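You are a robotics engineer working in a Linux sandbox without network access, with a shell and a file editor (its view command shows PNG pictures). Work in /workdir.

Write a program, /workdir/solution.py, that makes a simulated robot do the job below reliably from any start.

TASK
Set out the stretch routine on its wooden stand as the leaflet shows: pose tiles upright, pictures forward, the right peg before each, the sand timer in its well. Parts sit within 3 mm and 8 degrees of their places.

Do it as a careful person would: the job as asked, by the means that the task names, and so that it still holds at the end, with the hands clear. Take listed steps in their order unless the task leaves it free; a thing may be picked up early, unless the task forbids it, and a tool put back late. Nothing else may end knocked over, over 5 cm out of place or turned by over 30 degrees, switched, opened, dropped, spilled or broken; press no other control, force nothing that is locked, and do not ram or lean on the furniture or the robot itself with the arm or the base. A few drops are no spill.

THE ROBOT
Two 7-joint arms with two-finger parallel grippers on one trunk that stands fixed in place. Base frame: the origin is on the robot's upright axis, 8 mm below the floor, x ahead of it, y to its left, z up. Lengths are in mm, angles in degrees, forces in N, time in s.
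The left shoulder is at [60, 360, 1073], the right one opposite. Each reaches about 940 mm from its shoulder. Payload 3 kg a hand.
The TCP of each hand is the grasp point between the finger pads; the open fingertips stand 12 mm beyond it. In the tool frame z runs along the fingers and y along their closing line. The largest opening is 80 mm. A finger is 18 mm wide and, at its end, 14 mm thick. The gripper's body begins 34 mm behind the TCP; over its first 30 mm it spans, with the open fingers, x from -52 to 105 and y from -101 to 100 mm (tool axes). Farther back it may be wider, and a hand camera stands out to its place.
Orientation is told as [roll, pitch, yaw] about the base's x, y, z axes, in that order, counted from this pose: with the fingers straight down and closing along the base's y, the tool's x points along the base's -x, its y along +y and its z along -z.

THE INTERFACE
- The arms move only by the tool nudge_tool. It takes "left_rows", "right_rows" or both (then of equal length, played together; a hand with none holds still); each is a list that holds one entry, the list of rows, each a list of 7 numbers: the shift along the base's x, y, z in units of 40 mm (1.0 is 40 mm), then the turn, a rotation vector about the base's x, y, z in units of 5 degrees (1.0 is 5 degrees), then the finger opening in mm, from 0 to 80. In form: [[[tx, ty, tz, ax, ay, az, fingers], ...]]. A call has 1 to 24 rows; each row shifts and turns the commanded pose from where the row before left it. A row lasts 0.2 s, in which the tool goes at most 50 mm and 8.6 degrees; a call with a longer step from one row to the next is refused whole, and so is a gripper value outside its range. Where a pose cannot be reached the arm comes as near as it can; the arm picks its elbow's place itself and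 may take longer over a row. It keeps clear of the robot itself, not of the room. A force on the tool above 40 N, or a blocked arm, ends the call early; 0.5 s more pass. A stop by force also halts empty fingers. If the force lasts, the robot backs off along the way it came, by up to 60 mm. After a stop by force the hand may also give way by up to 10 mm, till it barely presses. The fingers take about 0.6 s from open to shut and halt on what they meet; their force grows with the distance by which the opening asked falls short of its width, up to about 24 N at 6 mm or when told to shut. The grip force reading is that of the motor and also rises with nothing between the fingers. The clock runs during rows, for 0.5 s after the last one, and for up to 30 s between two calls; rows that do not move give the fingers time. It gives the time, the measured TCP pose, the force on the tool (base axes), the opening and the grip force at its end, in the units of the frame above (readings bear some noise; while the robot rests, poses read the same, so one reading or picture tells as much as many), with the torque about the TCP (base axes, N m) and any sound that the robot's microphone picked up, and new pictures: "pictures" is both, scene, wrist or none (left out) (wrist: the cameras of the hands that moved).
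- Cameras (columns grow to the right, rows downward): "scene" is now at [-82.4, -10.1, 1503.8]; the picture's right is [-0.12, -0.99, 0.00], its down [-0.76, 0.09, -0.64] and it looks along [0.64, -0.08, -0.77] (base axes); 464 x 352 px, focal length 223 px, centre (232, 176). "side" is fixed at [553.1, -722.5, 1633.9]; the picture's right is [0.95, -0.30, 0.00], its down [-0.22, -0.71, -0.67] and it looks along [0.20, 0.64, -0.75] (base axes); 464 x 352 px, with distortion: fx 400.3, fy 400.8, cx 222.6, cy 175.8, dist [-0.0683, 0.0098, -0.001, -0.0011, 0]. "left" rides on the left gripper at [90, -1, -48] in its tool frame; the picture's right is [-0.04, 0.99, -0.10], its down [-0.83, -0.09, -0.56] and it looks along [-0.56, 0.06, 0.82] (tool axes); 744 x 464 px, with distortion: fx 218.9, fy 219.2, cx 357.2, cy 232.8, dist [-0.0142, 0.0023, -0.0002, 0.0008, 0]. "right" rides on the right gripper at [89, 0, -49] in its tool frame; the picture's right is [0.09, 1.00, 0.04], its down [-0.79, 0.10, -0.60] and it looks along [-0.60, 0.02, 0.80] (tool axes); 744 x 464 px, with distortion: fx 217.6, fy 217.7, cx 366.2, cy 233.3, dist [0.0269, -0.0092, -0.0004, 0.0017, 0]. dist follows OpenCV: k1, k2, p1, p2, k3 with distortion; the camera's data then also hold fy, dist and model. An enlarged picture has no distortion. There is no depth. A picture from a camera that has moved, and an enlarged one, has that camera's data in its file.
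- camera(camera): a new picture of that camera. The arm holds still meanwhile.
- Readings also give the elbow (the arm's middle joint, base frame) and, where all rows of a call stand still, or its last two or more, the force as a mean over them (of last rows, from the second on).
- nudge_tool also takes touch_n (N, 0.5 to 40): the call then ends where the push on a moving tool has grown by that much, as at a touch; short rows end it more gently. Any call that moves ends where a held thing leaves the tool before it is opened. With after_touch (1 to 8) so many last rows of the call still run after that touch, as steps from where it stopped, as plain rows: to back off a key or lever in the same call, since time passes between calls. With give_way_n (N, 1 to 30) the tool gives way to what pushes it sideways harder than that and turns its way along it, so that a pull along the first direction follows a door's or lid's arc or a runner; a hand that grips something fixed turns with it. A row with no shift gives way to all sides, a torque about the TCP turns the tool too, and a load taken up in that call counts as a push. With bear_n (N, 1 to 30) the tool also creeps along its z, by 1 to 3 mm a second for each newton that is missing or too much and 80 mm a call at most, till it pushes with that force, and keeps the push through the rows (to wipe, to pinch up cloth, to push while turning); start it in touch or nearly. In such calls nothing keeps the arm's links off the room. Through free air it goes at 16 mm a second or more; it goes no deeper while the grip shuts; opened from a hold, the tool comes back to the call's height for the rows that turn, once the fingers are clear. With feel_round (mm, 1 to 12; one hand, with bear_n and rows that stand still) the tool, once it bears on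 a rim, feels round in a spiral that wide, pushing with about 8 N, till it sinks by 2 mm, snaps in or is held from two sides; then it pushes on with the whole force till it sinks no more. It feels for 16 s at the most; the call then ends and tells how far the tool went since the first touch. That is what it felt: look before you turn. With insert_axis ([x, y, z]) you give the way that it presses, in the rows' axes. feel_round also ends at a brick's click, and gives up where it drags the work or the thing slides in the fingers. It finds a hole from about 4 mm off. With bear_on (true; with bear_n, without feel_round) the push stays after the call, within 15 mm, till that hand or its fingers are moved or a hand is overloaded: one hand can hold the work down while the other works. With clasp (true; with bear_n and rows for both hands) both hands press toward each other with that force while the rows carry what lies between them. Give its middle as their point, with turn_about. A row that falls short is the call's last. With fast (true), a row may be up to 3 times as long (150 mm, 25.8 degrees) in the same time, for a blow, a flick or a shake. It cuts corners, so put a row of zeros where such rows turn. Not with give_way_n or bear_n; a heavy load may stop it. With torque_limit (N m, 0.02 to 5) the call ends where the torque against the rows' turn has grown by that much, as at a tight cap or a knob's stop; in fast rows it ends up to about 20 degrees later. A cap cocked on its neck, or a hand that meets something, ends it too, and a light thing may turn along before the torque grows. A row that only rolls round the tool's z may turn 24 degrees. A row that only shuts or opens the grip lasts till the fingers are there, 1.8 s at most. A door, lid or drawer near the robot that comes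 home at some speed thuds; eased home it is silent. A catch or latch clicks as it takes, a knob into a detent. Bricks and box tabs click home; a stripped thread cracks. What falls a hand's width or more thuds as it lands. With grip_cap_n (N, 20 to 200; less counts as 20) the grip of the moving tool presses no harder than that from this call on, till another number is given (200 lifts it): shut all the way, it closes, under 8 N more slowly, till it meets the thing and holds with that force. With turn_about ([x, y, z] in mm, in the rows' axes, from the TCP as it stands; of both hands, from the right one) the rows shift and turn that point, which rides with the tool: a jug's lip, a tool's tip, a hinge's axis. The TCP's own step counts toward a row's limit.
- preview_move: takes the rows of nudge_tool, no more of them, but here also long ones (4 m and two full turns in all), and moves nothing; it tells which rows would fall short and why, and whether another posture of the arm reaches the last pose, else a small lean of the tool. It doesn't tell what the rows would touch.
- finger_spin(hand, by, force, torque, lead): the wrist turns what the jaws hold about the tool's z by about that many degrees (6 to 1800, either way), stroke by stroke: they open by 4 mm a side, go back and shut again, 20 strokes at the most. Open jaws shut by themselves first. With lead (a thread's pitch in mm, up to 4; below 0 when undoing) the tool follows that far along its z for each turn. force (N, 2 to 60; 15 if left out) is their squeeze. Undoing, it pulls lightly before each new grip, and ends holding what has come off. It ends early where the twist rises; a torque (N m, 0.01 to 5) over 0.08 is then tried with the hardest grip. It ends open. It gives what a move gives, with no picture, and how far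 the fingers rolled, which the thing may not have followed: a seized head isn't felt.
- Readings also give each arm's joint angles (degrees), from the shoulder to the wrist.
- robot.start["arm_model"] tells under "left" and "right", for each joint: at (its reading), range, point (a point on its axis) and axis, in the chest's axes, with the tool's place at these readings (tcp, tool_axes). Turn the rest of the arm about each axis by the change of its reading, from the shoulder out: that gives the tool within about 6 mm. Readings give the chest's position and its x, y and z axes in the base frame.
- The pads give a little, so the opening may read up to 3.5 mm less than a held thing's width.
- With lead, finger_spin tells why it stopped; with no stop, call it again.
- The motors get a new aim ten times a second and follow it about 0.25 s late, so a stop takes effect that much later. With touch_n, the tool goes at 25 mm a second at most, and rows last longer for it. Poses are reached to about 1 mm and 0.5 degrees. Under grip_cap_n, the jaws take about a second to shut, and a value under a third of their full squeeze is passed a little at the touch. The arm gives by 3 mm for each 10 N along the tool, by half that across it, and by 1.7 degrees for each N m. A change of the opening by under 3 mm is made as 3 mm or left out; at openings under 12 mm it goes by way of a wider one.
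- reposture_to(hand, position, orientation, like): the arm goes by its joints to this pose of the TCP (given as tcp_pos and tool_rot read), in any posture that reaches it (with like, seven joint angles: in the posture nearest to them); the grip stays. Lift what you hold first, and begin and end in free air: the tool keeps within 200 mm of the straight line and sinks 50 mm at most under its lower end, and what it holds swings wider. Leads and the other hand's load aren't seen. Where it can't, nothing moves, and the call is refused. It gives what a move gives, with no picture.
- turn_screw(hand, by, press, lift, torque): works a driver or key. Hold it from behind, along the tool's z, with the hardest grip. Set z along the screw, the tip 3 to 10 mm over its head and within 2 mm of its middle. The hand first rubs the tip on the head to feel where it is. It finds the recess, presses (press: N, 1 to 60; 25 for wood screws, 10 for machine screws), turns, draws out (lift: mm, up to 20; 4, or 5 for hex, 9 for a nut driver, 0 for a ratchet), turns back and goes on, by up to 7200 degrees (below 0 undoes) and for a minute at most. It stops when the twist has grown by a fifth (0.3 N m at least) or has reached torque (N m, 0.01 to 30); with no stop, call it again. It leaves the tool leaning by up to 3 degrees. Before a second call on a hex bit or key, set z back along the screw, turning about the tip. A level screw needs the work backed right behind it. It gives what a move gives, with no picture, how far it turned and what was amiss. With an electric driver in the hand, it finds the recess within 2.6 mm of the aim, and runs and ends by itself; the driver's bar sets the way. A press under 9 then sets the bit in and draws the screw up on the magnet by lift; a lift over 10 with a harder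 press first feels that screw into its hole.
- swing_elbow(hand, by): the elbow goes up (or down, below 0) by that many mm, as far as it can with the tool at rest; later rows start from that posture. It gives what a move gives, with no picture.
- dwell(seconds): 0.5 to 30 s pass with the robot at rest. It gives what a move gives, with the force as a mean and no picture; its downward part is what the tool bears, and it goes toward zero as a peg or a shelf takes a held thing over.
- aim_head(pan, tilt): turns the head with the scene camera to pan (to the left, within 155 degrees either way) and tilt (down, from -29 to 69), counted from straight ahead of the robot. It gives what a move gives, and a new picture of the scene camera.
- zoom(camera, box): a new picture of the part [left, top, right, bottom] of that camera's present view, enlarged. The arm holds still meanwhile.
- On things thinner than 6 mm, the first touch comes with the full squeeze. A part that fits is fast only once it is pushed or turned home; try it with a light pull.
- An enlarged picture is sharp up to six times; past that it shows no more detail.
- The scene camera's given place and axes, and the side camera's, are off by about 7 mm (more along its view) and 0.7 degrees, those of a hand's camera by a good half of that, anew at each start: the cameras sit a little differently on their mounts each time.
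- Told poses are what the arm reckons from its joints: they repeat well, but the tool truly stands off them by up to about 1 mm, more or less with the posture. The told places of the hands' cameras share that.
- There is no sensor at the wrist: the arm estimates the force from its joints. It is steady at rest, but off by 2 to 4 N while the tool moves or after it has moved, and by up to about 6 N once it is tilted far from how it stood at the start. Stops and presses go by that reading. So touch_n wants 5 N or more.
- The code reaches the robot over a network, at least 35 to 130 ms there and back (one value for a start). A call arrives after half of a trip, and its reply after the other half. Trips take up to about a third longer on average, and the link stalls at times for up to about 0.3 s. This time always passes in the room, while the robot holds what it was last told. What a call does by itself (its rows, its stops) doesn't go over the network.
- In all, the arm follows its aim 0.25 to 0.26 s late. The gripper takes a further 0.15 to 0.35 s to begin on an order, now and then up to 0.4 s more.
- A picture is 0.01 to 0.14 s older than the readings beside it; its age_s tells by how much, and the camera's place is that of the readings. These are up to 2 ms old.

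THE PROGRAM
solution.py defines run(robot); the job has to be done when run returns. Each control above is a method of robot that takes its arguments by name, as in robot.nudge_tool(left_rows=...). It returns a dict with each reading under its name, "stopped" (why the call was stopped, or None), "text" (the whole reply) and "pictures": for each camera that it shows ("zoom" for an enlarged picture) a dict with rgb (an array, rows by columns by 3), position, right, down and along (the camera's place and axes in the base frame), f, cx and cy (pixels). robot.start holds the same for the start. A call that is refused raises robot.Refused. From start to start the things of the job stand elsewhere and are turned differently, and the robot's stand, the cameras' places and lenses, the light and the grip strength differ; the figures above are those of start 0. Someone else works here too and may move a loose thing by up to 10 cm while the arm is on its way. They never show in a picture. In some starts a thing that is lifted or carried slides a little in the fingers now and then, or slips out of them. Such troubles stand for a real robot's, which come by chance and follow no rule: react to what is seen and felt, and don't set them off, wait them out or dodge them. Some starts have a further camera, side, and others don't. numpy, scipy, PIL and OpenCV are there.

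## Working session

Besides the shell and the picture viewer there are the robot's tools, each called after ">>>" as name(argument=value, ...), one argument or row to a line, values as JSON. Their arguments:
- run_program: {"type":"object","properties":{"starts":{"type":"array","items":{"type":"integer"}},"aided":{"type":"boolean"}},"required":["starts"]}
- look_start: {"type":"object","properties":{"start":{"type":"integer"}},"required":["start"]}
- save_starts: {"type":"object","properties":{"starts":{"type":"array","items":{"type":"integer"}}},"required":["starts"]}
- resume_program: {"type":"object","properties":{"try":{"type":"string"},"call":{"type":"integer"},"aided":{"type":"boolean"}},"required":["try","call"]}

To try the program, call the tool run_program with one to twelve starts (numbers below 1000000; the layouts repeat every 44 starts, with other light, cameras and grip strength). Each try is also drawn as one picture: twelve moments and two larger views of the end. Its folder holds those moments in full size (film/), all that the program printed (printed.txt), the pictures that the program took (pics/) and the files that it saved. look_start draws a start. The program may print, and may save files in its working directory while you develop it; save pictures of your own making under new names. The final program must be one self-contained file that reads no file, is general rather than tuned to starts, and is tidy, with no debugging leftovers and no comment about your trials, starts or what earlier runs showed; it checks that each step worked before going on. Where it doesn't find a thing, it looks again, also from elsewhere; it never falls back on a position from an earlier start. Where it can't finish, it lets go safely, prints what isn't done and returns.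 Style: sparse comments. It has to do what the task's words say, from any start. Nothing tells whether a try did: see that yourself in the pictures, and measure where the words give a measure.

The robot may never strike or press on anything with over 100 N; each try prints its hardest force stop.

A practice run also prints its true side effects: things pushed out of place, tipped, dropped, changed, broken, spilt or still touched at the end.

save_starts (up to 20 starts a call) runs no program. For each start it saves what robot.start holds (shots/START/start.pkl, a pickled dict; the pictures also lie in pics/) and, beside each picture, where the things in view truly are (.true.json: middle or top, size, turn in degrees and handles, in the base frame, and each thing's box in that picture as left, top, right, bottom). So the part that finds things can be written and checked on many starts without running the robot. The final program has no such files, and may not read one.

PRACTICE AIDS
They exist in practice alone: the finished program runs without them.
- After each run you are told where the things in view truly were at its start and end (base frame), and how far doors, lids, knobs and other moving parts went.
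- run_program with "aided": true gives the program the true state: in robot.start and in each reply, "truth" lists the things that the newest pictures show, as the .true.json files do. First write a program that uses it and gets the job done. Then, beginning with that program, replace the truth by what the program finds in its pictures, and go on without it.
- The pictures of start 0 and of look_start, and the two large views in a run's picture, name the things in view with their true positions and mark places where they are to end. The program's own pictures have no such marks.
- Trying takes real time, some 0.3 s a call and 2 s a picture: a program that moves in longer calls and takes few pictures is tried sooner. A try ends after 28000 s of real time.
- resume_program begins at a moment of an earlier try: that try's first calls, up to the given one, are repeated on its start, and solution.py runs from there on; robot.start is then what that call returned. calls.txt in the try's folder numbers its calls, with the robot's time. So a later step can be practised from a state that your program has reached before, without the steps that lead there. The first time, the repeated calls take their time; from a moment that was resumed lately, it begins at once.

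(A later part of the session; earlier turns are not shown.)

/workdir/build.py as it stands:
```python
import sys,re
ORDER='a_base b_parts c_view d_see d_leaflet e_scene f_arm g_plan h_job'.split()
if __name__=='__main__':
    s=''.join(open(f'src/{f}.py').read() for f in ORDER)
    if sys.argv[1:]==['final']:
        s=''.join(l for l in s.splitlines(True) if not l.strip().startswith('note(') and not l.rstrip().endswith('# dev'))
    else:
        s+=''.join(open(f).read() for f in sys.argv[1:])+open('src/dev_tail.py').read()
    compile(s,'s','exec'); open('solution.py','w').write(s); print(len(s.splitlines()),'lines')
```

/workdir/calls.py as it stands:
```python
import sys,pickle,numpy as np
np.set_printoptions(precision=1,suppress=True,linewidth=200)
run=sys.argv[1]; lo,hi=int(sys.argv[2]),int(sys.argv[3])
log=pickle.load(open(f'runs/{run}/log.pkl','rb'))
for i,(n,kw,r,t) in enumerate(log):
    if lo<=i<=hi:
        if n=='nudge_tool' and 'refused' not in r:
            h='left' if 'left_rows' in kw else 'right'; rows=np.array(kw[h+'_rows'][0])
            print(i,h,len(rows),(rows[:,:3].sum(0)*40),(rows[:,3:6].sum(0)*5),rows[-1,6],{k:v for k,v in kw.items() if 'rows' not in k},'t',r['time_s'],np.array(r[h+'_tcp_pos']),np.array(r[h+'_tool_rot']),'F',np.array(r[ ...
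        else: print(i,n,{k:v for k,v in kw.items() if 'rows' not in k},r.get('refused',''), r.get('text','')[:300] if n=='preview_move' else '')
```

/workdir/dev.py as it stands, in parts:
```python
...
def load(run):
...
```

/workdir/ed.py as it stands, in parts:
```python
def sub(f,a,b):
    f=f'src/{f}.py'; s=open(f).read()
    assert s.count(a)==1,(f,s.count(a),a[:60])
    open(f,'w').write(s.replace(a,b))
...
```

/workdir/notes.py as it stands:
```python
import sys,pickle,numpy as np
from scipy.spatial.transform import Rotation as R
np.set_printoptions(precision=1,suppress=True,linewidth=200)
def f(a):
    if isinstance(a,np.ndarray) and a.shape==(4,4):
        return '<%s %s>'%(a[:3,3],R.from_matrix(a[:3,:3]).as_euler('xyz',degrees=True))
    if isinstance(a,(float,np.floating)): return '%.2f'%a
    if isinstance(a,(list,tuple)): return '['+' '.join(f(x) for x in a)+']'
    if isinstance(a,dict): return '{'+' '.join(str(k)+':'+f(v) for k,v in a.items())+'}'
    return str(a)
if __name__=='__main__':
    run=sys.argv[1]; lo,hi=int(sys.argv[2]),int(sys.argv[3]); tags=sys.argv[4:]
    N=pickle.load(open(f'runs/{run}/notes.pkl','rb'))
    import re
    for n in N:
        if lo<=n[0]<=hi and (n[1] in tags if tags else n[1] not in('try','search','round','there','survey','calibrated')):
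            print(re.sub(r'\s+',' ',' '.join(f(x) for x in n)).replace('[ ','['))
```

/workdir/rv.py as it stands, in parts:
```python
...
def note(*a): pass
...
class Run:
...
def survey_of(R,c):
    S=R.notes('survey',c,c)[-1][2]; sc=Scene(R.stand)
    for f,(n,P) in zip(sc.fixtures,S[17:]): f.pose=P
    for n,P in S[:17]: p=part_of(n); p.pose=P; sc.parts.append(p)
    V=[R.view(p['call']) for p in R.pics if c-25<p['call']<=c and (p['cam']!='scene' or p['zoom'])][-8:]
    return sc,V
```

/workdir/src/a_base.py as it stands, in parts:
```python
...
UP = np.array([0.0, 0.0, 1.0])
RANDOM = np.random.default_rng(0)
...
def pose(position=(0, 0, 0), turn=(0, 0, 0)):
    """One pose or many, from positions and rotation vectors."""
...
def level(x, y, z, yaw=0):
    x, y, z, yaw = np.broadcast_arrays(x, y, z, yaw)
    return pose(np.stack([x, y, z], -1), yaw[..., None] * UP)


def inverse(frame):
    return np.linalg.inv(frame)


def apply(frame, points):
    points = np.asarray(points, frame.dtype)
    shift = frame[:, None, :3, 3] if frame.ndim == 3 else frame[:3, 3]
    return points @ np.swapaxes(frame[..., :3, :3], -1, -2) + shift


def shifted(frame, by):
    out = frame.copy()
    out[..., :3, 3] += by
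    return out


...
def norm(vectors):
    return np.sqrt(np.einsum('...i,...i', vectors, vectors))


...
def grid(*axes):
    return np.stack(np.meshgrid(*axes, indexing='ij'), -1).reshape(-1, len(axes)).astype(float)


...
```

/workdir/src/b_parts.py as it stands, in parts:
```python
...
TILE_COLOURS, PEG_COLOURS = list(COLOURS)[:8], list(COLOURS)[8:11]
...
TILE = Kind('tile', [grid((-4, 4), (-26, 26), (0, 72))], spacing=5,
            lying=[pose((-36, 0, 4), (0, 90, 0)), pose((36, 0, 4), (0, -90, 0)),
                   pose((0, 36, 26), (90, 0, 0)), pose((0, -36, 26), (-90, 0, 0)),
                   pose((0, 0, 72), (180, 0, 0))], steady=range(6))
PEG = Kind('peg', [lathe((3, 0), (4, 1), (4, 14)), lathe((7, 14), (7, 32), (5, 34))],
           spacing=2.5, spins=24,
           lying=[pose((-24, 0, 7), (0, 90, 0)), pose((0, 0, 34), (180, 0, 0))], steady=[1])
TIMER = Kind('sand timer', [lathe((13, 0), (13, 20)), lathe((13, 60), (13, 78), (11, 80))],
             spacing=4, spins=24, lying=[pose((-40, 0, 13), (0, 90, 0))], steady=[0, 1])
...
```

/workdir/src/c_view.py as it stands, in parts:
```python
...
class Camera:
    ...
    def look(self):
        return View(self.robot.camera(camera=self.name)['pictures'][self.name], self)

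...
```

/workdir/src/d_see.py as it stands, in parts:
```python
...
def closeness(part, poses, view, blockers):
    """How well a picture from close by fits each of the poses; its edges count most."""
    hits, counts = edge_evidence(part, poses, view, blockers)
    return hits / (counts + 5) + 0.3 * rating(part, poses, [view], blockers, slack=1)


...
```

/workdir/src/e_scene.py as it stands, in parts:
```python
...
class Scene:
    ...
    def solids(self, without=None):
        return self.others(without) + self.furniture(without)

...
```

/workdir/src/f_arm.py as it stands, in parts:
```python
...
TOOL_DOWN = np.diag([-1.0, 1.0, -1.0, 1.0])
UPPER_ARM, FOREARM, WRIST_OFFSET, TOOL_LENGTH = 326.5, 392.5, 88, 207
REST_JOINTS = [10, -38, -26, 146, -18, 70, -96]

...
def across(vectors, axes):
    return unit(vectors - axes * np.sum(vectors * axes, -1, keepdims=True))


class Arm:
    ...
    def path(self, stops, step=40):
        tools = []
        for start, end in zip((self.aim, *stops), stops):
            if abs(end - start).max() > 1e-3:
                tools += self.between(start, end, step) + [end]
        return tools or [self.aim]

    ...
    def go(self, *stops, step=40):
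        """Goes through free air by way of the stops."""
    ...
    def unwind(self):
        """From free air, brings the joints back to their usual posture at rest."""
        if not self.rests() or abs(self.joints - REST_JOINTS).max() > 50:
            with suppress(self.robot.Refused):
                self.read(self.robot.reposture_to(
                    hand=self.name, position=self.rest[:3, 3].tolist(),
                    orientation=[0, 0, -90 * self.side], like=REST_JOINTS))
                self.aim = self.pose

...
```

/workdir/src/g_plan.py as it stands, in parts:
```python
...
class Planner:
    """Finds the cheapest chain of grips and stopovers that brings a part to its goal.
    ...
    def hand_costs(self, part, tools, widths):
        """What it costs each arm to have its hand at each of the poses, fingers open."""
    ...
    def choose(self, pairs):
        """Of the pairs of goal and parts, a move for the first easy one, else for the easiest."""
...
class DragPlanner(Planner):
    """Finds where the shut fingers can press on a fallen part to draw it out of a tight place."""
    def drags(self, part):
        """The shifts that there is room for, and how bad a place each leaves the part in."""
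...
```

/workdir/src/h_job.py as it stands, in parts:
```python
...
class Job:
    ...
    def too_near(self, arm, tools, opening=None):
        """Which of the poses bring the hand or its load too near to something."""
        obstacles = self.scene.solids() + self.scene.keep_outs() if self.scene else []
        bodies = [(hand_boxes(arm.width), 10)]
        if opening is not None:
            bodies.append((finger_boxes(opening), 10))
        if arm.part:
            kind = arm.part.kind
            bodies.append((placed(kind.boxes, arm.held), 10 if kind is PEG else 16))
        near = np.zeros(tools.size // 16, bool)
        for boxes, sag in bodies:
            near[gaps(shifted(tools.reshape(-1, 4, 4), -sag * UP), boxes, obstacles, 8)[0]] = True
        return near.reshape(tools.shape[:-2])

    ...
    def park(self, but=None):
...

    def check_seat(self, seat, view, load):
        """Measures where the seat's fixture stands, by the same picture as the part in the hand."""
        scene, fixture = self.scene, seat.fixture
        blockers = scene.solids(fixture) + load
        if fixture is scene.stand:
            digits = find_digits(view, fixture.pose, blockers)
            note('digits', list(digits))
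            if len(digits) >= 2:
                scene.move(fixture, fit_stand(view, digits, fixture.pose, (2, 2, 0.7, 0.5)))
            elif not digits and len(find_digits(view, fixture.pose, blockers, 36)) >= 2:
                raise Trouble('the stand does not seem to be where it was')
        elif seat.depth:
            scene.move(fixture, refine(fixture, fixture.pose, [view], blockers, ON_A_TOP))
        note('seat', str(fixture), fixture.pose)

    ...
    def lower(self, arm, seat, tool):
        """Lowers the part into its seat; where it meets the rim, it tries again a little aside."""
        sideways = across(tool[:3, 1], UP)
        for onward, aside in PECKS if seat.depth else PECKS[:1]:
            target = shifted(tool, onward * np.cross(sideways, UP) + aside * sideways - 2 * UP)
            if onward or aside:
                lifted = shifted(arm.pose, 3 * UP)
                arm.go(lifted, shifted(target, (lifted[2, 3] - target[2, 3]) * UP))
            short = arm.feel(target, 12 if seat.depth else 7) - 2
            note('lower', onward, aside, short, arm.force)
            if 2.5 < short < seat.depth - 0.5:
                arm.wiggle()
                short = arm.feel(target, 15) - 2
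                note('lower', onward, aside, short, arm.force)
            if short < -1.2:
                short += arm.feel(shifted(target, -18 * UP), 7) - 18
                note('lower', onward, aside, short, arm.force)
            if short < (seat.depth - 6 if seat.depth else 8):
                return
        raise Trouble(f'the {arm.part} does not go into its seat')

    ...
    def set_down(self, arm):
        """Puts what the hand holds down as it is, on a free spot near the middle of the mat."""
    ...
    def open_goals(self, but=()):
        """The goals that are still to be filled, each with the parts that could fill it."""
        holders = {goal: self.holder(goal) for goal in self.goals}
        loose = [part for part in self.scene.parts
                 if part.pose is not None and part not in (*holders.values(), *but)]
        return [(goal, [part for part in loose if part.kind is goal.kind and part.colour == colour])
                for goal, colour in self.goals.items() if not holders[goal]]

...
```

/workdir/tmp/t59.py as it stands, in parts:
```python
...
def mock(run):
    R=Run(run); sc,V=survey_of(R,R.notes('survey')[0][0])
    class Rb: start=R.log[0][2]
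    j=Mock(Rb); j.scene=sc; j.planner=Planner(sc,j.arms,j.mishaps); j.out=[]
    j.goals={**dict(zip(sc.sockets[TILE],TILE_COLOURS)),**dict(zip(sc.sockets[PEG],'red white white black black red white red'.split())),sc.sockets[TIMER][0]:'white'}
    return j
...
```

View /workdir/tmp/a.png

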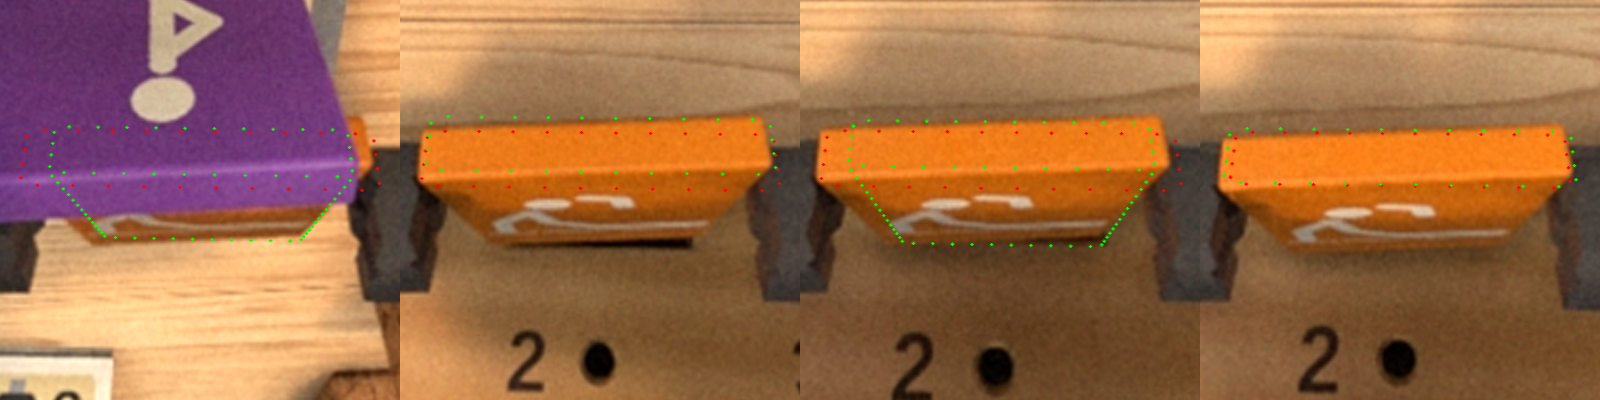

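```bash
cd /workdir && python tmp/t65.py 5 0.05 | cut -c1-150; cat ed.py; python calls.py 020_start132 0 2000 j | grep -n "reposture" | head -30 | cut -c1-200; cat tmp/t60.py
```

```text
1 020_start139 241 teal t lean 0 [-1.5  0.  10. ] gain 0.06 s 0.72 c 36/60 [-0.4] [-0.4]
2 020_start140 358 blue t lean 48 [  0.   -1.5 -10. ] gain 0.05 s 0.93 c 28/28 [-0.7] [-0.7]
3 016_start61 417 purple lean 40 [-3.  0.  8.] gain 0.10 s 0.89 c 48/48 [9.9] [8.5]
4 014_start56 518 yellow lean 10 [-4.5 -3.   8. ] gain 0.13 s 0.91 c 66/66 [7.1] [-4.3]
5 014_start56 578 yellow lean 40 [  4.5  -3.  -24. ] gain 0.30 s 0.91 c 28/62 [12.3] [8.9]
6 014_start56 580 yellow lean 40 [  4.5  -3.  -18. ] gain 0.28 s 0.90 c 28/62 [12.3] [8.9]
7 017_start100 375 green  lean 10 [ 0.  0. -4.] gain 0.08 s 0.81 c 66/66 [7.1] [-0.7]
8 017_start106 1015 blue t lean 20 [-1.5  0.  10. ] gain 0.20 s 0.89 c 66/66 [12.9] [-0.9]
9 017_start106 1017 blue t lean 20 [-1.5  0.  10. ] gain 0.18 s 0.87 c 66/66 [12.9] [-0.9]
10 017_start106 1020 blue t lean 20 [-1.5  0.  12. ] gain 0.11 s 0.75 c 50/60 [12.9] [-0.9]
11 017_start106 1054 blue t lean 20 [-3.  0.  8.] gain 0.15 s 0.84 c 66/66 [12.9] [-0.9]
12 017_start106 1057 blue t lean 20 [-3.  0.  8.] gain 0.16 s 0.84 c 66/66 [12.9] [-0.9]
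13 017_start106 1389 blue t lean 40 [ -4.5  -1.5 -12. ] gain 0.10 s 0.84 c 28/59 [2.8] [2.4]
14 017_start93 940 teal t lean 40 [ -3.  -3. -10.] gain 0.07 s 0.86 c 28/33 [-0.2] [-0.2]
15 017_start94 207 green  lean 48 [ -3.   0. -14.] gain 0.06 s 0.82 c 28/37 [-0.0] [-0.0]
16 017_start94 1101 blue t lean 40 [ -3.  -3. -10.] gain 0.07 s 0.75 c 28/63 [-0.4] [-0.4]
17 017_start96 86 purple lean 48 [ -3.   -4.5 -14. ] gain 0.05 s 0.82 c 28/39 [0.1] [0.1]
18 014_start50 460 teal t lean 40 [ -4.5  -3.  -12. ] gain 0.08 s 0.80 c 28/65 [-0.0] [-0.0]
19 014_start50 516 grey t lean 20 [-1.5  1.5  4. ] gain 0.08 s 0.69 c 66/66 [-1.6] [-1.2]
def sub(f,a,b):
    f=f'src/{f}.py'; s=open(f).read()
    assert s.count(a)==1,(f,s.count(a),a[:60])
    open(f,'w').write(s.replace(a,b))
def block(f,a,z,b):
    """replace from a up to (not including) z"""
    f=f'src/{f}.py'; s=open(f).read()
    assert s.count(a)==1,(f,s.count(a),a[:60])
    i=s.index(a); j=s.index(z,i+1) if z else len(s)
    open(f,'w').write(s[:i]+b+s[j:])
194:193 reposture_to {'hand': 'left', 'position': [400.0, 500.0, 1100.0], 'orientation': [0, 0, -90], 'like': [10, -38, -26, 146, -18, 70, -96]}  
import sys,os,pickle,numpy as np
for run in sorted(os.listdir('runs')):
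    if run[:3] not in sys.argv[1:]: continue
    log=pickle.load(open(f'runs/{run}/log.pkl','rb')); N=pickle.load(open(f'runs/{run}/notes.pkl','rb')); o=run+' %d'%[n for n in N if n[1]=='calibrated'][0][2][0,3]
    for h in('left','right'):
        J=np.array([l[2][h+'_joint angles'] for l in log if h+'_joint angles' in l[2]]); E=np.array([l[2][h+'_elbow'] for l in log if h+'_elbow' in l[2]])
        o+=f' | j1 {J[:,0].min():.0f}..{J[:,0].max():.0f} j3 {J[:,2].min():.0f}..{J[:,2].max():.0f} elbow z>{E[:,2].min():.0f} |y|>{abs(E[:,1]).min():.0f}'
    print(o,'unreach',sum(n[1]=='unreachable' for n in N))
print(log[0][2]['arm_model']['right']['range'])
```

```bash
cd /workdir && cat > tmp/t67.py <<'E'
import sys,os,pickle,numpy as np
np.set_printoptions(precision=0,suppress=True,linewidth=200)
rows=[]
for run in sorted(os.listdir('runs')):
    if run[:3] not in sys.argv[1:]: continue
    log=pickle.load(open(f'runs/{run}/log.pkl','rb'))
    for h,s in(('left',1),('right',-1)):
        cur=None
        for l in log:
            r=l[2]
            if h+'_joint angles' not in r: continue
            J=np.array(r[h+'_joint angles']); at=np.linalg.norm(np.array(r[h+'_tcp_pos'])-(400,500*s,1100))<5
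            if at:
                if cur is not None and cur[2]>0: rows.append(np.r_[cur[0],cur[1],cur[2],cur[3]])
                cur=[J,0,0,np.array(r[h+'_elbow'])*(1,s,1)]
            elif cur is not None: cur[1]=max(cur[1],abs(J[0])); cur[2]+=1
R=np.array(rows); print(len(R))
for lo in range(-40,60,10):
    m=(R[:,0]>=lo)&(R[:,0]<lo+10)
    if m.any(): print(lo,m.sum(),R[m,:7].mean(0),'elbow',R[m,9:].mean(0),'maxj1 pct',np.percentile(R[m,7],[50,90,99,100]),'>100:',(R[m,7]>100).sum())
E
python tmp/t67.py 018 019 020; python calls.py 020_start132 190 330 j | grep -v "camera\|zoom" | awk '{print $1,$2}' ORS=' ' | cut -c1-300; python notes.py 020_start132 0 2000 trouble | head -4 | cut -c1-200
```

```text
629
-40 27 [ -34.  -34.   10.  147.    6.   67. -118.] elbow [ -22.  286. 1380.] maxj1 pct [ 28.  66. 111. 126.] >100: 1
-30 45 [ -25.  -34.    2.  147.    1.   67. -113.] elbow [ -35.  314. 1382.] maxj1 pct [19. 65. 82. 84.] >100: 0
-20 98 [ -14.  -34.   -7.  147.   -4.   67. -109.] elbow [ -47.  343. 1381.] maxj1 pct [27. 37. 60. 78.] >100: 0
-10 92 [  -5.  -35.  -15.  146.   -9.   68. -104.] elbow [ -56.  372. 1378.] maxj1 pct [37. 43. 61. 64.] >100: 0
0 213 [  6. -37. -25. 146. -16.  69. -98.] elbow [ -66.  408. 1370.] maxj1 pct [ 42.  65. 116. 144.] >100: 3
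10 79 [ 14. -40. -32. 146. -21.  71. -94.] elbow [ -73.  439. 1360.] maxj1 pct [ 52.  77. 146. 148.] >100: 2
20 40 [ 24. -45. -39. 145. -28.  74. -88.] elbow [ -78.  481. 1343.] maxj1 pct [ 70. 105. 155. 157.] >100: 7
30 27 [ 34. -51. -46. 144. -35.  79. -81.] elbow [ -79.  528. 1316.] maxj1 pct [ 78. 160. 164. 164.] >100: 9
40 7 [ 43. -58. -51. 143. -41.  84. -75.] elbow [ -74.  571. 1283.] maxj1 pct [145. 164. 164. 164.] >100: 4
50 1 [ 52. -68. -54. 142. -49.  92. -68.] elbow [ -59.  617. 1236.] maxj1 pct [164. 164. 164. 164.] >100: 1
190 left 191 left 192 left 193 reposture_to 
150 trouble the left arm did not get there: out of reach
151 trouble the left arm did not get there: out of reach
152 trouble the left arm did not get there: out of reach
153 trouble the left arm did not get there: out of reach
```

```bash
cd /workdir && rm -rf tmp/src_bak6 && cp -r src tmp/src_bak6 && cat > tmp/e1.py <<'E'
import sys; sys.path.insert(0,'.')
from ed import *
sub('f_arm','REST_JOINTS = [10, -38, -26, 146, -18, 70, -96]','REST_JOINTS = [-10, -34, -11, 146, -7, 67, -106]')
sub('f_arm','abs(self.joints - REST_JOINTS).max() > 50','abs(self.joints - REST_JOINTS).max() > 12')
sub('h_job','''            if arm.part:
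                self.set_down(arm)
''','''            try:
                if arm.part:
                    self.set_down(arm)
            except Trouble:
                self.park()
                raise
''')
sub('h_job','''    def check_seat(self, seat, view, load):''','''    def check_tilt(self, arm):
        """Notes how a tile has turned between the fingers; tells whether it has."""
        x, z, tilts = grid(*[np.arange(-4.5, 5, 1.5)] * 2, range(-30, 31, 2)).T
        changes = level(x, 0, z) @ pose(turn=np.outer(tilts, (0, 1, 0)))
        scores = closeness(arm.part, arm.pose @ changes @ arm.apparent, arm.look(),
                           self.scene.solids())
        best = np.argmax(scores - 0.07 * (tilts != 0))
        note('tilt', x[best], z[best], tilts[best], scores[tilts == 0].max(), scores.max())
        if tilts[best]:
            arm.held, arm.apparent = changes[best] @ arm.held, changes[best] @ arm.apparent
        return tilts[best] != 0

    def check_seat(self, seat, view, load):''')
sub('h_job','''        sideways = across(tool[:3, 1], UP)
''','''        sideways, seated = across(tool[:3, 1], UP), min(seat.depth - 6, 5) if seat.depth else 8
''')
sub('h_job','''            if short < (seat.depth - 6 if seat.depth else 8):
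                return
''','''            if short < seated:
                return
            # On the rim, a part gives way in the fingers bit by bit; into its seat it goes at once.
            seated = min(seated, short - 2)
''')
sub('h_job','''                if arm.part:
                    failed.append(seat.fixture)
                    self.mishaps.append((arm, seat.pose @ spin @ inverse(arm.held), 2))
                    arm.go(shifted(arm.aim, 22 * UP), step=7)
''','''                if arm.part:
                    arm.go(shifted(arm.aim, 22 * UP), step=7)
                    if arm.part.kind is not TILE or not self.check_tilt(arm):
                        failed.append(seat.fixture)
                        self.mishaps.append((arm, seat.pose @ spin @ inverse(arm.held), 2))
''')
E
python tmp/e1.py && python build.py && cat tmp/t_rec2.py | head -60; python notes.py 020_start133 0 2000 survey | cut -c1-120
```

```text
1963 lines
import sys; sys.path.insert(0,'.'); sys.path.insert(0,'tmp')
from drops import *
from multiprocessing import Pool
CASES=pickle.load(open('tmp/drops_one.pkl','rb'))+pickle.load(open('tmp/drops_straight.pkl','rb'))
def mdrag(s,m):
    s.setbacks[m.part]+=1; s.mishaps.append((m.arm,m.tool,1))
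    s.out.append(f"{m.part.colour[:3]}{m.part.kind.name[0].upper()}DRAG{m.drag[:2].round()}:{m.cost:.1f}")
    m.part.pose=shifted(m.part.pose,m.drag+UP*(1+np.ptp(apply(m.part.pose,m.part.kind.corners)[:,2])-2*m.part.kind.half[0]))
    for p,P in zip(s.scene.parts,drop(s.scene,m.part,np.zeros(3),np.random.default_rng(0))): p.pose=P
Mock.drag=mdrag
def load_case(n):
    st,i,stand,poses=CASES[n][:4]; j=mock(st); j.scene.stand.pose=stand
    for p,P in zip(j.scene.parts,poses): p.pose=P
    return j,j.scene.parts[i]
def where(n):
    c=CASES[n]; k={'tile':TILE,'peg':PEG,'sand timer':TIMER}[c[5]]
    return apply(inverse(c[4])@c[3][c[1]],k.heart)
def one(n):
    j,p=load_case(n); L=inverse(j.scene.mat.pose)@p.pose; h=apply(L,p.kind.heart)
    desc=f'{n} s{CASES[n][0]} {p.kind.name} at {h.round()} X{apply(p.pose,p.kind.heart)[0]:.0f} up {L[2,:3].round(1)}'
    if h[2]<-30: return p.kind.name,'floor',desc,0
    if j.scene.socket_of(p): return p.kind.name,'socket',desc,0
    t=time.time(); finish(j)
    return p.kind.name,'open' if j.open_goals() else 'ok',desc+' '+' '.join(o for o in j.out if o.startswith(p.colour[:3]+p.kind.name[0].upper()))[-110:]+f' open {len(j.open_goals())}',time.time()-t
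if __name__=='__main__':
    ids=[n for n in range(len(CASES)) for x,y,z in [where(n)] if eval(sys.argv[1])]
    with Pool(2) as P: res=P.map(one,ids,1)
    import collections; print(sorted(collections.Counter(r[:2] for r in res).items()),'max t',max(r[3] for r in res))
    pickle.dump(dict(zip(ids,res)),open('tmp/rec.pkl','wb'))
    for r in sorted(res):
        if (r[1]=='open' or 'DRAG' in r[2]) and 'v' in sys.argv: print(r[1],r[2])
49 survey [[pink tile <[551.6 -267.5 817.7] [-0. -0. -6.5]>] [orange tile <[786.5 215.6 817.7] [-0. 0. 173.3]>] [yellow 
105 survey [[pink tile <[784.8 108.5 850.9] [-0. -0. -6.7]>] [orange tile None] [yellow tile <[601.5 234.7 816.2] [-0.5 
124 survey [[pink tile <[784.4 108.5 850.9] [-0. -0. -7.4]>] [orange tile <[794. 221. 829.7] [6.8 71.5 -178.1]>] [yellow
623 survey [[pink tile <[785.3 108.2 850.9] [-0. -0. -7.1]>] [orange tile <[866.8 -30. 810.7] [53.9 -90. 0.8]>] [yellow 
641 survey [[pink tile <[785.3 108.3 850.8] [-0. -0. -6.9]>] [orange tile <[866.6 -29.9 810.7] [58.9 -90. -4.3]>] [yello
660 survey [[pink tile <[785.6 108.3 850.9] [-0. -0. -6.9]>] [orange tile <[866.6 -29.9 810.7] [29.9 -90. 24.7]>] [yello
680 survey [[pink tile <[785.1 108.6 850.8] [-0. -0. -7.2]>] [orange tile <[866.6 -29.7 810.7] [51.1 -90. 3.4]>] [yellow
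```

```bash
cd /workdir && cat tmp/t59.py | head -40; cat tmp/drops.py | head -80; cat tmp/t_step.py | head -70
```

```text
import sys,time; sys.path.insert(0,'.'); sys.path.insert(0,'tmp')
from rv import *
def old_way(self, arm, end):
    mat, tools = self.scene.mat.pose, np.array([arm.aim, end])
    if norm((end - arm.aim)[:2, 3]) < 80 and norm(turn_of(inverse(end) @ arm.aim)) < 20: return self.way(arm, end)
    hearts = apply(inverse(mat) @ tools @ arm.held, [arm.part.kind.heart])[:, 0]
    return self.way(arm, *shifted(tools, (hearts.clip(*OPEN_GROUND) - hearts) @ mat[:3, :3].T), end)
class Mock(Job):
    def take(s,m): return True
    def put(s,m):
        c,seat,spin=s.planner.put(m,m.held,m.onward); a=m.arm; a.part=m.part; m.part.pose=None; a.held=m.held; a.width=m.width; a.aim=shifted(m.tool,22*UP)
        end=shifted(seat.pose@spin@inverse(m.held),(seat.depth+20)*UP); o=[]
        for f in (old_way,Job.low_way):
            t=time.time(); P=inverse(s.scene.mat.pose)@np.array([a.aim]+a.path(f(s,a,end)))@a.held; C=apply(P,m.part.kind.corners)
            o.append(np.c_[C.mean(1)[:,:2],C[...,2].min(1)])
        s.out.append((str(m.part),*o,time.time()-t)); a.part=None; m.part.pose=seat.pose@spin
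    def survey(s,retry): pass
    def slide_stand(s,h,by): s.scene.move(s.scene.stand,s.scene.stand.pose@pose((by,0,0)))
def mock(run):
    R=Run(run); sc,V=survey_of(R,R.notes('survey')[0][0])
    class Rb: start=R.log[0][2]
    j=Mock(Rb); j.scene=sc; j.planner=Planner(sc,j.arms,j.mishaps); j.out=[]
    j.goals={**dict(zip(sc.sockets[TILE],TILE_COLOURS)),**dict(zip(sc.sockets[PEG],'red white white black black red white red'.split())),sc.sockets[TIMER][0]:'white'}
    return j
def risk(p): return np.sum((.2+(p[:,2]/80)**2)*(1+(-55-p[:,0]).clip(0)/20))
if __name__=='__main__':
  ims=[]
  for run in sys.argv[1:]:
    j=mock(run); K=inverse(j.scene.mat.pose); B=j.scene.solids()
    while j.step(): pass
    for kind in('tile','peg'):
        O=[o for o in j.out if kind in o[0]]
        print(run,kind,len(O),'rows',[sum(len(o[k]) for o in O) for k in(1,2)],'risk',[round(sum(risk(o[k]) for o in O)) for k in(1,2)],'high',[sum((o[k][:,2]>90).sum() for o in O) for k in(1,2)],'t %.1f'%np.mean([o[3] for o in O]))
    for k in(1,2):
        im=np.full((320,640,3),255,np.uint8); X=lambda p:np.int32(np.c_[320-p[:,1],150-p[:,0]])
        for m,h in B: cv2.polylines(im,[cv2.convexHull(X(apply(K@m,grid((-1,1),(-1,1),(-1,1))*h)))],True,(150,150,150))
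        for o in j.out:
            if 'peg' in o[0]:
                q=X(o[k])
                for a,b,h in zip(q,q[1:],o[k][1:,2]): cv2.line(im,tuple(a),tuple(b),(255,0,0) if h>90 else (230,150,0) if h>60 else (0,160,0),1,cv2.LINE_AA)
import sys; sys.path.insert(0,'.'); sys.path.insert(0,'tmp')
import t_plan,t_step
from t_step import *
import mujoco
def quat(P): return ' '.join(map(str,np.roll(Rotation.from_matrix(P[:3,:3]).as_quat(),1)))
def vec(v): return ' '.join(str(x/1000) for x in v)
def geom(b): return f'<geom type="box" pos="{vec(b[0][:3,3])}" quat="{quat(b[0])}" size="{vec(b[1])}"/>'
def holed(x,y,z,holes,F):
    """block with rectangular pockets (cx,cy,hx,hy,depth)"""
    d=max(h[4] for h in holes); out=[box(x,y,(z[0],z[1]-d),F)]
    xs=sorted({*x,*[h[0]+s*h[2] for h in holes for s in(-1,1)]})
        hs=sorted([h for h in holes if abs((a+b)/2-h[0])<h[2]],key=lambda h:h[1]); lo=y[0]
        for h in hs: out.append(box((a,b),(lo,h[1]-h[3]),(z[1]-d,z[1]),F)); lo=h[1]+h[3]
        out.append(box((a,b),(lo,y[1]),(z[1]-d,z[1]),F))
    return out
def world(sc):
    M=sc.mat.pose; B=[box((-205,600),(-900,900),(-60,-7),M),box((-135,135),(-300,300),(-40,0),M),box((20,260),(330,480),(-7,70),M),box((70,140),(-440,-320),(-7,50),M)]
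    H=lambda k,i:[(*SLOTS[j,:2],4.6,26.6,16) for j in i]+[(*HOLES[j,:2],4.6,4.6,14) for j in i]
    B+=holed((-10,54),(-185,185),(0,24),H(0,range(4,8))+[(22,-152,14,14,16)],sc.stand.pose)+holed((54,118),(-185,185),(0,52),H(0,range(4)),sc.stand.pose)
    for r in sc.racks: B+=holed((-110,110),(-35,35),(0,12),[(x,0,5,27,9) for x in(-93,-31,31,93)],r.pose)
    B+=holed((-13,13),(-164.5,164.5),(0,18),[(0,y,4.6,4.6,15) for y in range(-147,148,42)],sc.strip.pose)
    G={'tile':'<geom type="box" pos="0 0 .036" size=".004 .026 .036"/>','peg':'<geom type="cylinder" pos="0 0 .007" size=".004 .007" density="2000"/><geom type="cylinder" pos="0 0 .024" size=".007 .01" density="1500"/>',
       'sand timer':'<geom type="cylinder" pos="0 0 .04" size=".013 .04"/>'}
    bodies=''.join(f'<body pos="{vec(p.pose[:3,3])}" quat="{quat(p.pose)}"><freejoint/>{G[p.kind.name]}</body>' for p in sc.parts)
    return mujoco.MjModel.from_xml_string(f'<mujoco><option timestep="0.001" cone="elliptic"><flag multiccd="enable"/></option><default><geom solref="0.005 0.6" solimp=".95 .99 .001" friction="0.8 0.002 0.0002" condim="6" density="700"/></default><worldbody>{"".join(map(geom,B))}{bodies}</worldbody></mujoco>')
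def drop(sc,part,vel,rng):
    m=world(sc); d=mujoco.MjData(m); i=sc.parts.index(part); d.qvel[6*i:6*i+6]=np.r_[vel/1000,rng.normal(0,1,3)]
    mujoco.mj_step(m,d,1500); out=[]
    for p,q in zip(sc.parts,d.qpos.reshape(-1,7)):
        P=pose(q[:3]*1000,Rotation.from_quat(np.roll(q[3:],-1)).as_rotvec(degrees=True))
        for s in sc.sockets[p.kind]:
            for f in pose(turn=[(0,0,0),(0,0,180)]):
                if (s.misfit(P@f)<(5,14)).all(): P=s.pose@f
        out.append(P if p is part or norm(apply(P,p.kind.heart)-apply(p.pose,p.kind.heart))>9 else p.pose)
    return out
if __name__=='__main__':
  for st in map(int,sys.argv[1:]):
    j=mock(st); rng=np.random.default_rng(st); cases=[]; put=j.put
    def put2(m):
        sc=j.scene; held=m.held; c,seat,spin=j.planner.put(m,held,m.onward); arm=m.arm; at=m.part.pose
        m.part.pose=None; arm.part,arm.held,arm.aim,arm.opening,arm.width=m.part,held,shifted(m.tool,22*UP),m.width,m.width
        path=np.array(arm.path(j.way(arm,shifted(seat.pose@spin@inverse(held),(seat.depth+20)*UP))[:2]))
        dist=norm(path[:,:3,3]-m.tool[:3,3]); want=rng.uniform(35,120) if rng.random()<.75 else rng.uniform(30,dist.max())
        k=min(np.argmax(dist>=min(want,dist.max())),len(path)-2)
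        m.part.pose=path[k]@held; arm.part=None
        cases.append((st,sc.parts.index(m.part),sc.stand.pose,drop(sc,m.part,(path[k+1]-path[k])[:3,3]/.2,rng)))
        m.part.pose=at; put(m)
    j.put=put2; finish(j); pickle.dump(cases,open(f'tmp/drop{st}.pkl','wb')); print(st,len(cases),flush=True)
import sys; sys.path.insert(0,'.'); sys.path.insert(0,'tmp')
import t_plan
from t_plan import *
src(vars(t_plan),'h_job'); Job=t_plan.Job
class Mock(Job):
    def take(s,m): return True
    def put(s,m):
        c,seat,spin=s.planner.put(m,m.held,m.onward)
        assert np.isfinite(c)
        goal=list(s.goals).index(seat)%8+1 if seat in s.goals and s.goals[seat]==m.part.colour else seat.fixture.kind.name[:3]+str(seat.rest)
        s.out.append(f"{m.part.colour[:3]}{m.part.kind.name[0].upper()}{m.arm.name[0]}{angle(m.tool[:3,2],-UP):.0f}>{goal}:{m.cost:.1f}"); m.part.pose=seat.pose@spin
    def survey(s,retry): pass
    def slide_stand(s,h,by):
        ends=shifted(s.holder(h).pose@GRIPS[TILE].poses,by*s.scene.stand.pose[:3,0])
        m=s.planner.best_grip(s.holder(h),np.array([a.strain(ends) for a in s.arms]))
        s.out.append(f'SLIDE{by:.0f}:{m.cost:.1f}'); s.scene.move(s.scene.stand,s.scene.stand.pose@pose((by,0,0)))
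def mock(st):
    sc,arms=setup(st); j=Mock(arms[0].robot); j.arms=arms; j.scene=sc; j.planner=Planner(sc,arms,j.mishaps); j.out=[]
    j.goals={**dict(zip(sc.sockets[TILE],TILE_COLOURS)),**dict(zip(sc.sockets[PEG],'rwwbbrwr')),sc.sockets[TIMER][0]:'white'}
    return j
def finish(j):
    n=0
    while n<60 and j.step(): n+=1
    return n
if __name__=='__main__':
  for st in map(int,sys.argv[1:]):
    j=mock(st); t0=time.time(); n=finish(j)
    print(st,round(time.time()-t0),n,*j.out,'OPEN' if j.open_goals() else '',flush=True)
```

```bash
cd /workdir && cat > tmp/t68.py <<'E'
import sys,time; sys.path.insert(0,'.'); sys.path.insert(0,'tmp')
from t59 import *
np.set_printoptions(precision=1,suppress=True,linewidth=200)
j=mock('020_start133'); R=Run('020_start133'); sc,V=survey_of(R,623); j.scene=sc; j.planner=Planner(sc,j.arms,j.mishaps)
j.goals={**dict(zip(sc.sockets[TILE],TILE_COLOURS)),**dict(zip(sc.sockets[PEG],'red white white black black red white red'.split())),sc.sockets[TIMER][0]:'white'}
p=sc.parts[1]; print(apply(inverse(sc.mat.pose)@p.pose,TILE.corners)[::2])
for K in Planner,DragPlanner:
    m=K(sc,j.arms,[],toll=3).choose(j.open_goals()); print(K.__name__,m and (m.cost,m.drag))
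sh,c=DragPlanner(sc,j.arms,[],toll=3).drags(p); print([(sh[i][:2].round(),c[i].round(1)) for i in np.argsort(c)[:10]])
# any shut-finger pose touching the tile
n=200000; h=apply(p.pose,TILE.heart)+RANDOM.uniform(-20,20,(n,3))*(1,1,0)+UP*17
sw=RANDOM.uniform(-60,60,(n,3))*(1,1,0); T=pose(h,sw)@level(0,0,0,RANDOM.uniform(0,360,n))@TOOL_DOWN
for toll in np.inf,3:
    c=Planner(sc,j.arms,[],toll).hand_costs(p,T,np.zeros(n)); ok=np.isfinite(c).any(0); print(toll,ok.sum(),c.min()); 
    if ok.any(): print(np.c_[sw[ok][:,:2],(h-apply(p.pose,TILE.heart))[ok][:,:2],c.T[ok]][:12])
E
OMP_NUM_THREADS=1 python tmp/t68.py
```

```text
[[220.    2.2  -8. ]
 [174.8  28.   -8. ]
 [220.    2.2  -0. ]
 [174.8  28.   -0. ]]
Planner None
DragPlanner None
[(array([ -9., -49.]), np.float64(10.4)), (array([ -4., -25.]), np.float64(10.5)), (array([ 4., 25.]), np.float64(10.5)), (array([ 9., 49.]), np.float64(10.6)), (array([  4., -25.]), np.float64(10.6)), (array([16., 89.]), np.float64(10.6)), (array([13., 22.]), np.float64(10.7)), (array([  9., -49.]), np.float64(10.8)), (array([ 13., -22.]), np.float64(10.8)), (array([19., 16.]), np.float64(10.8))]
inf 0 inf
3 0 inf
```

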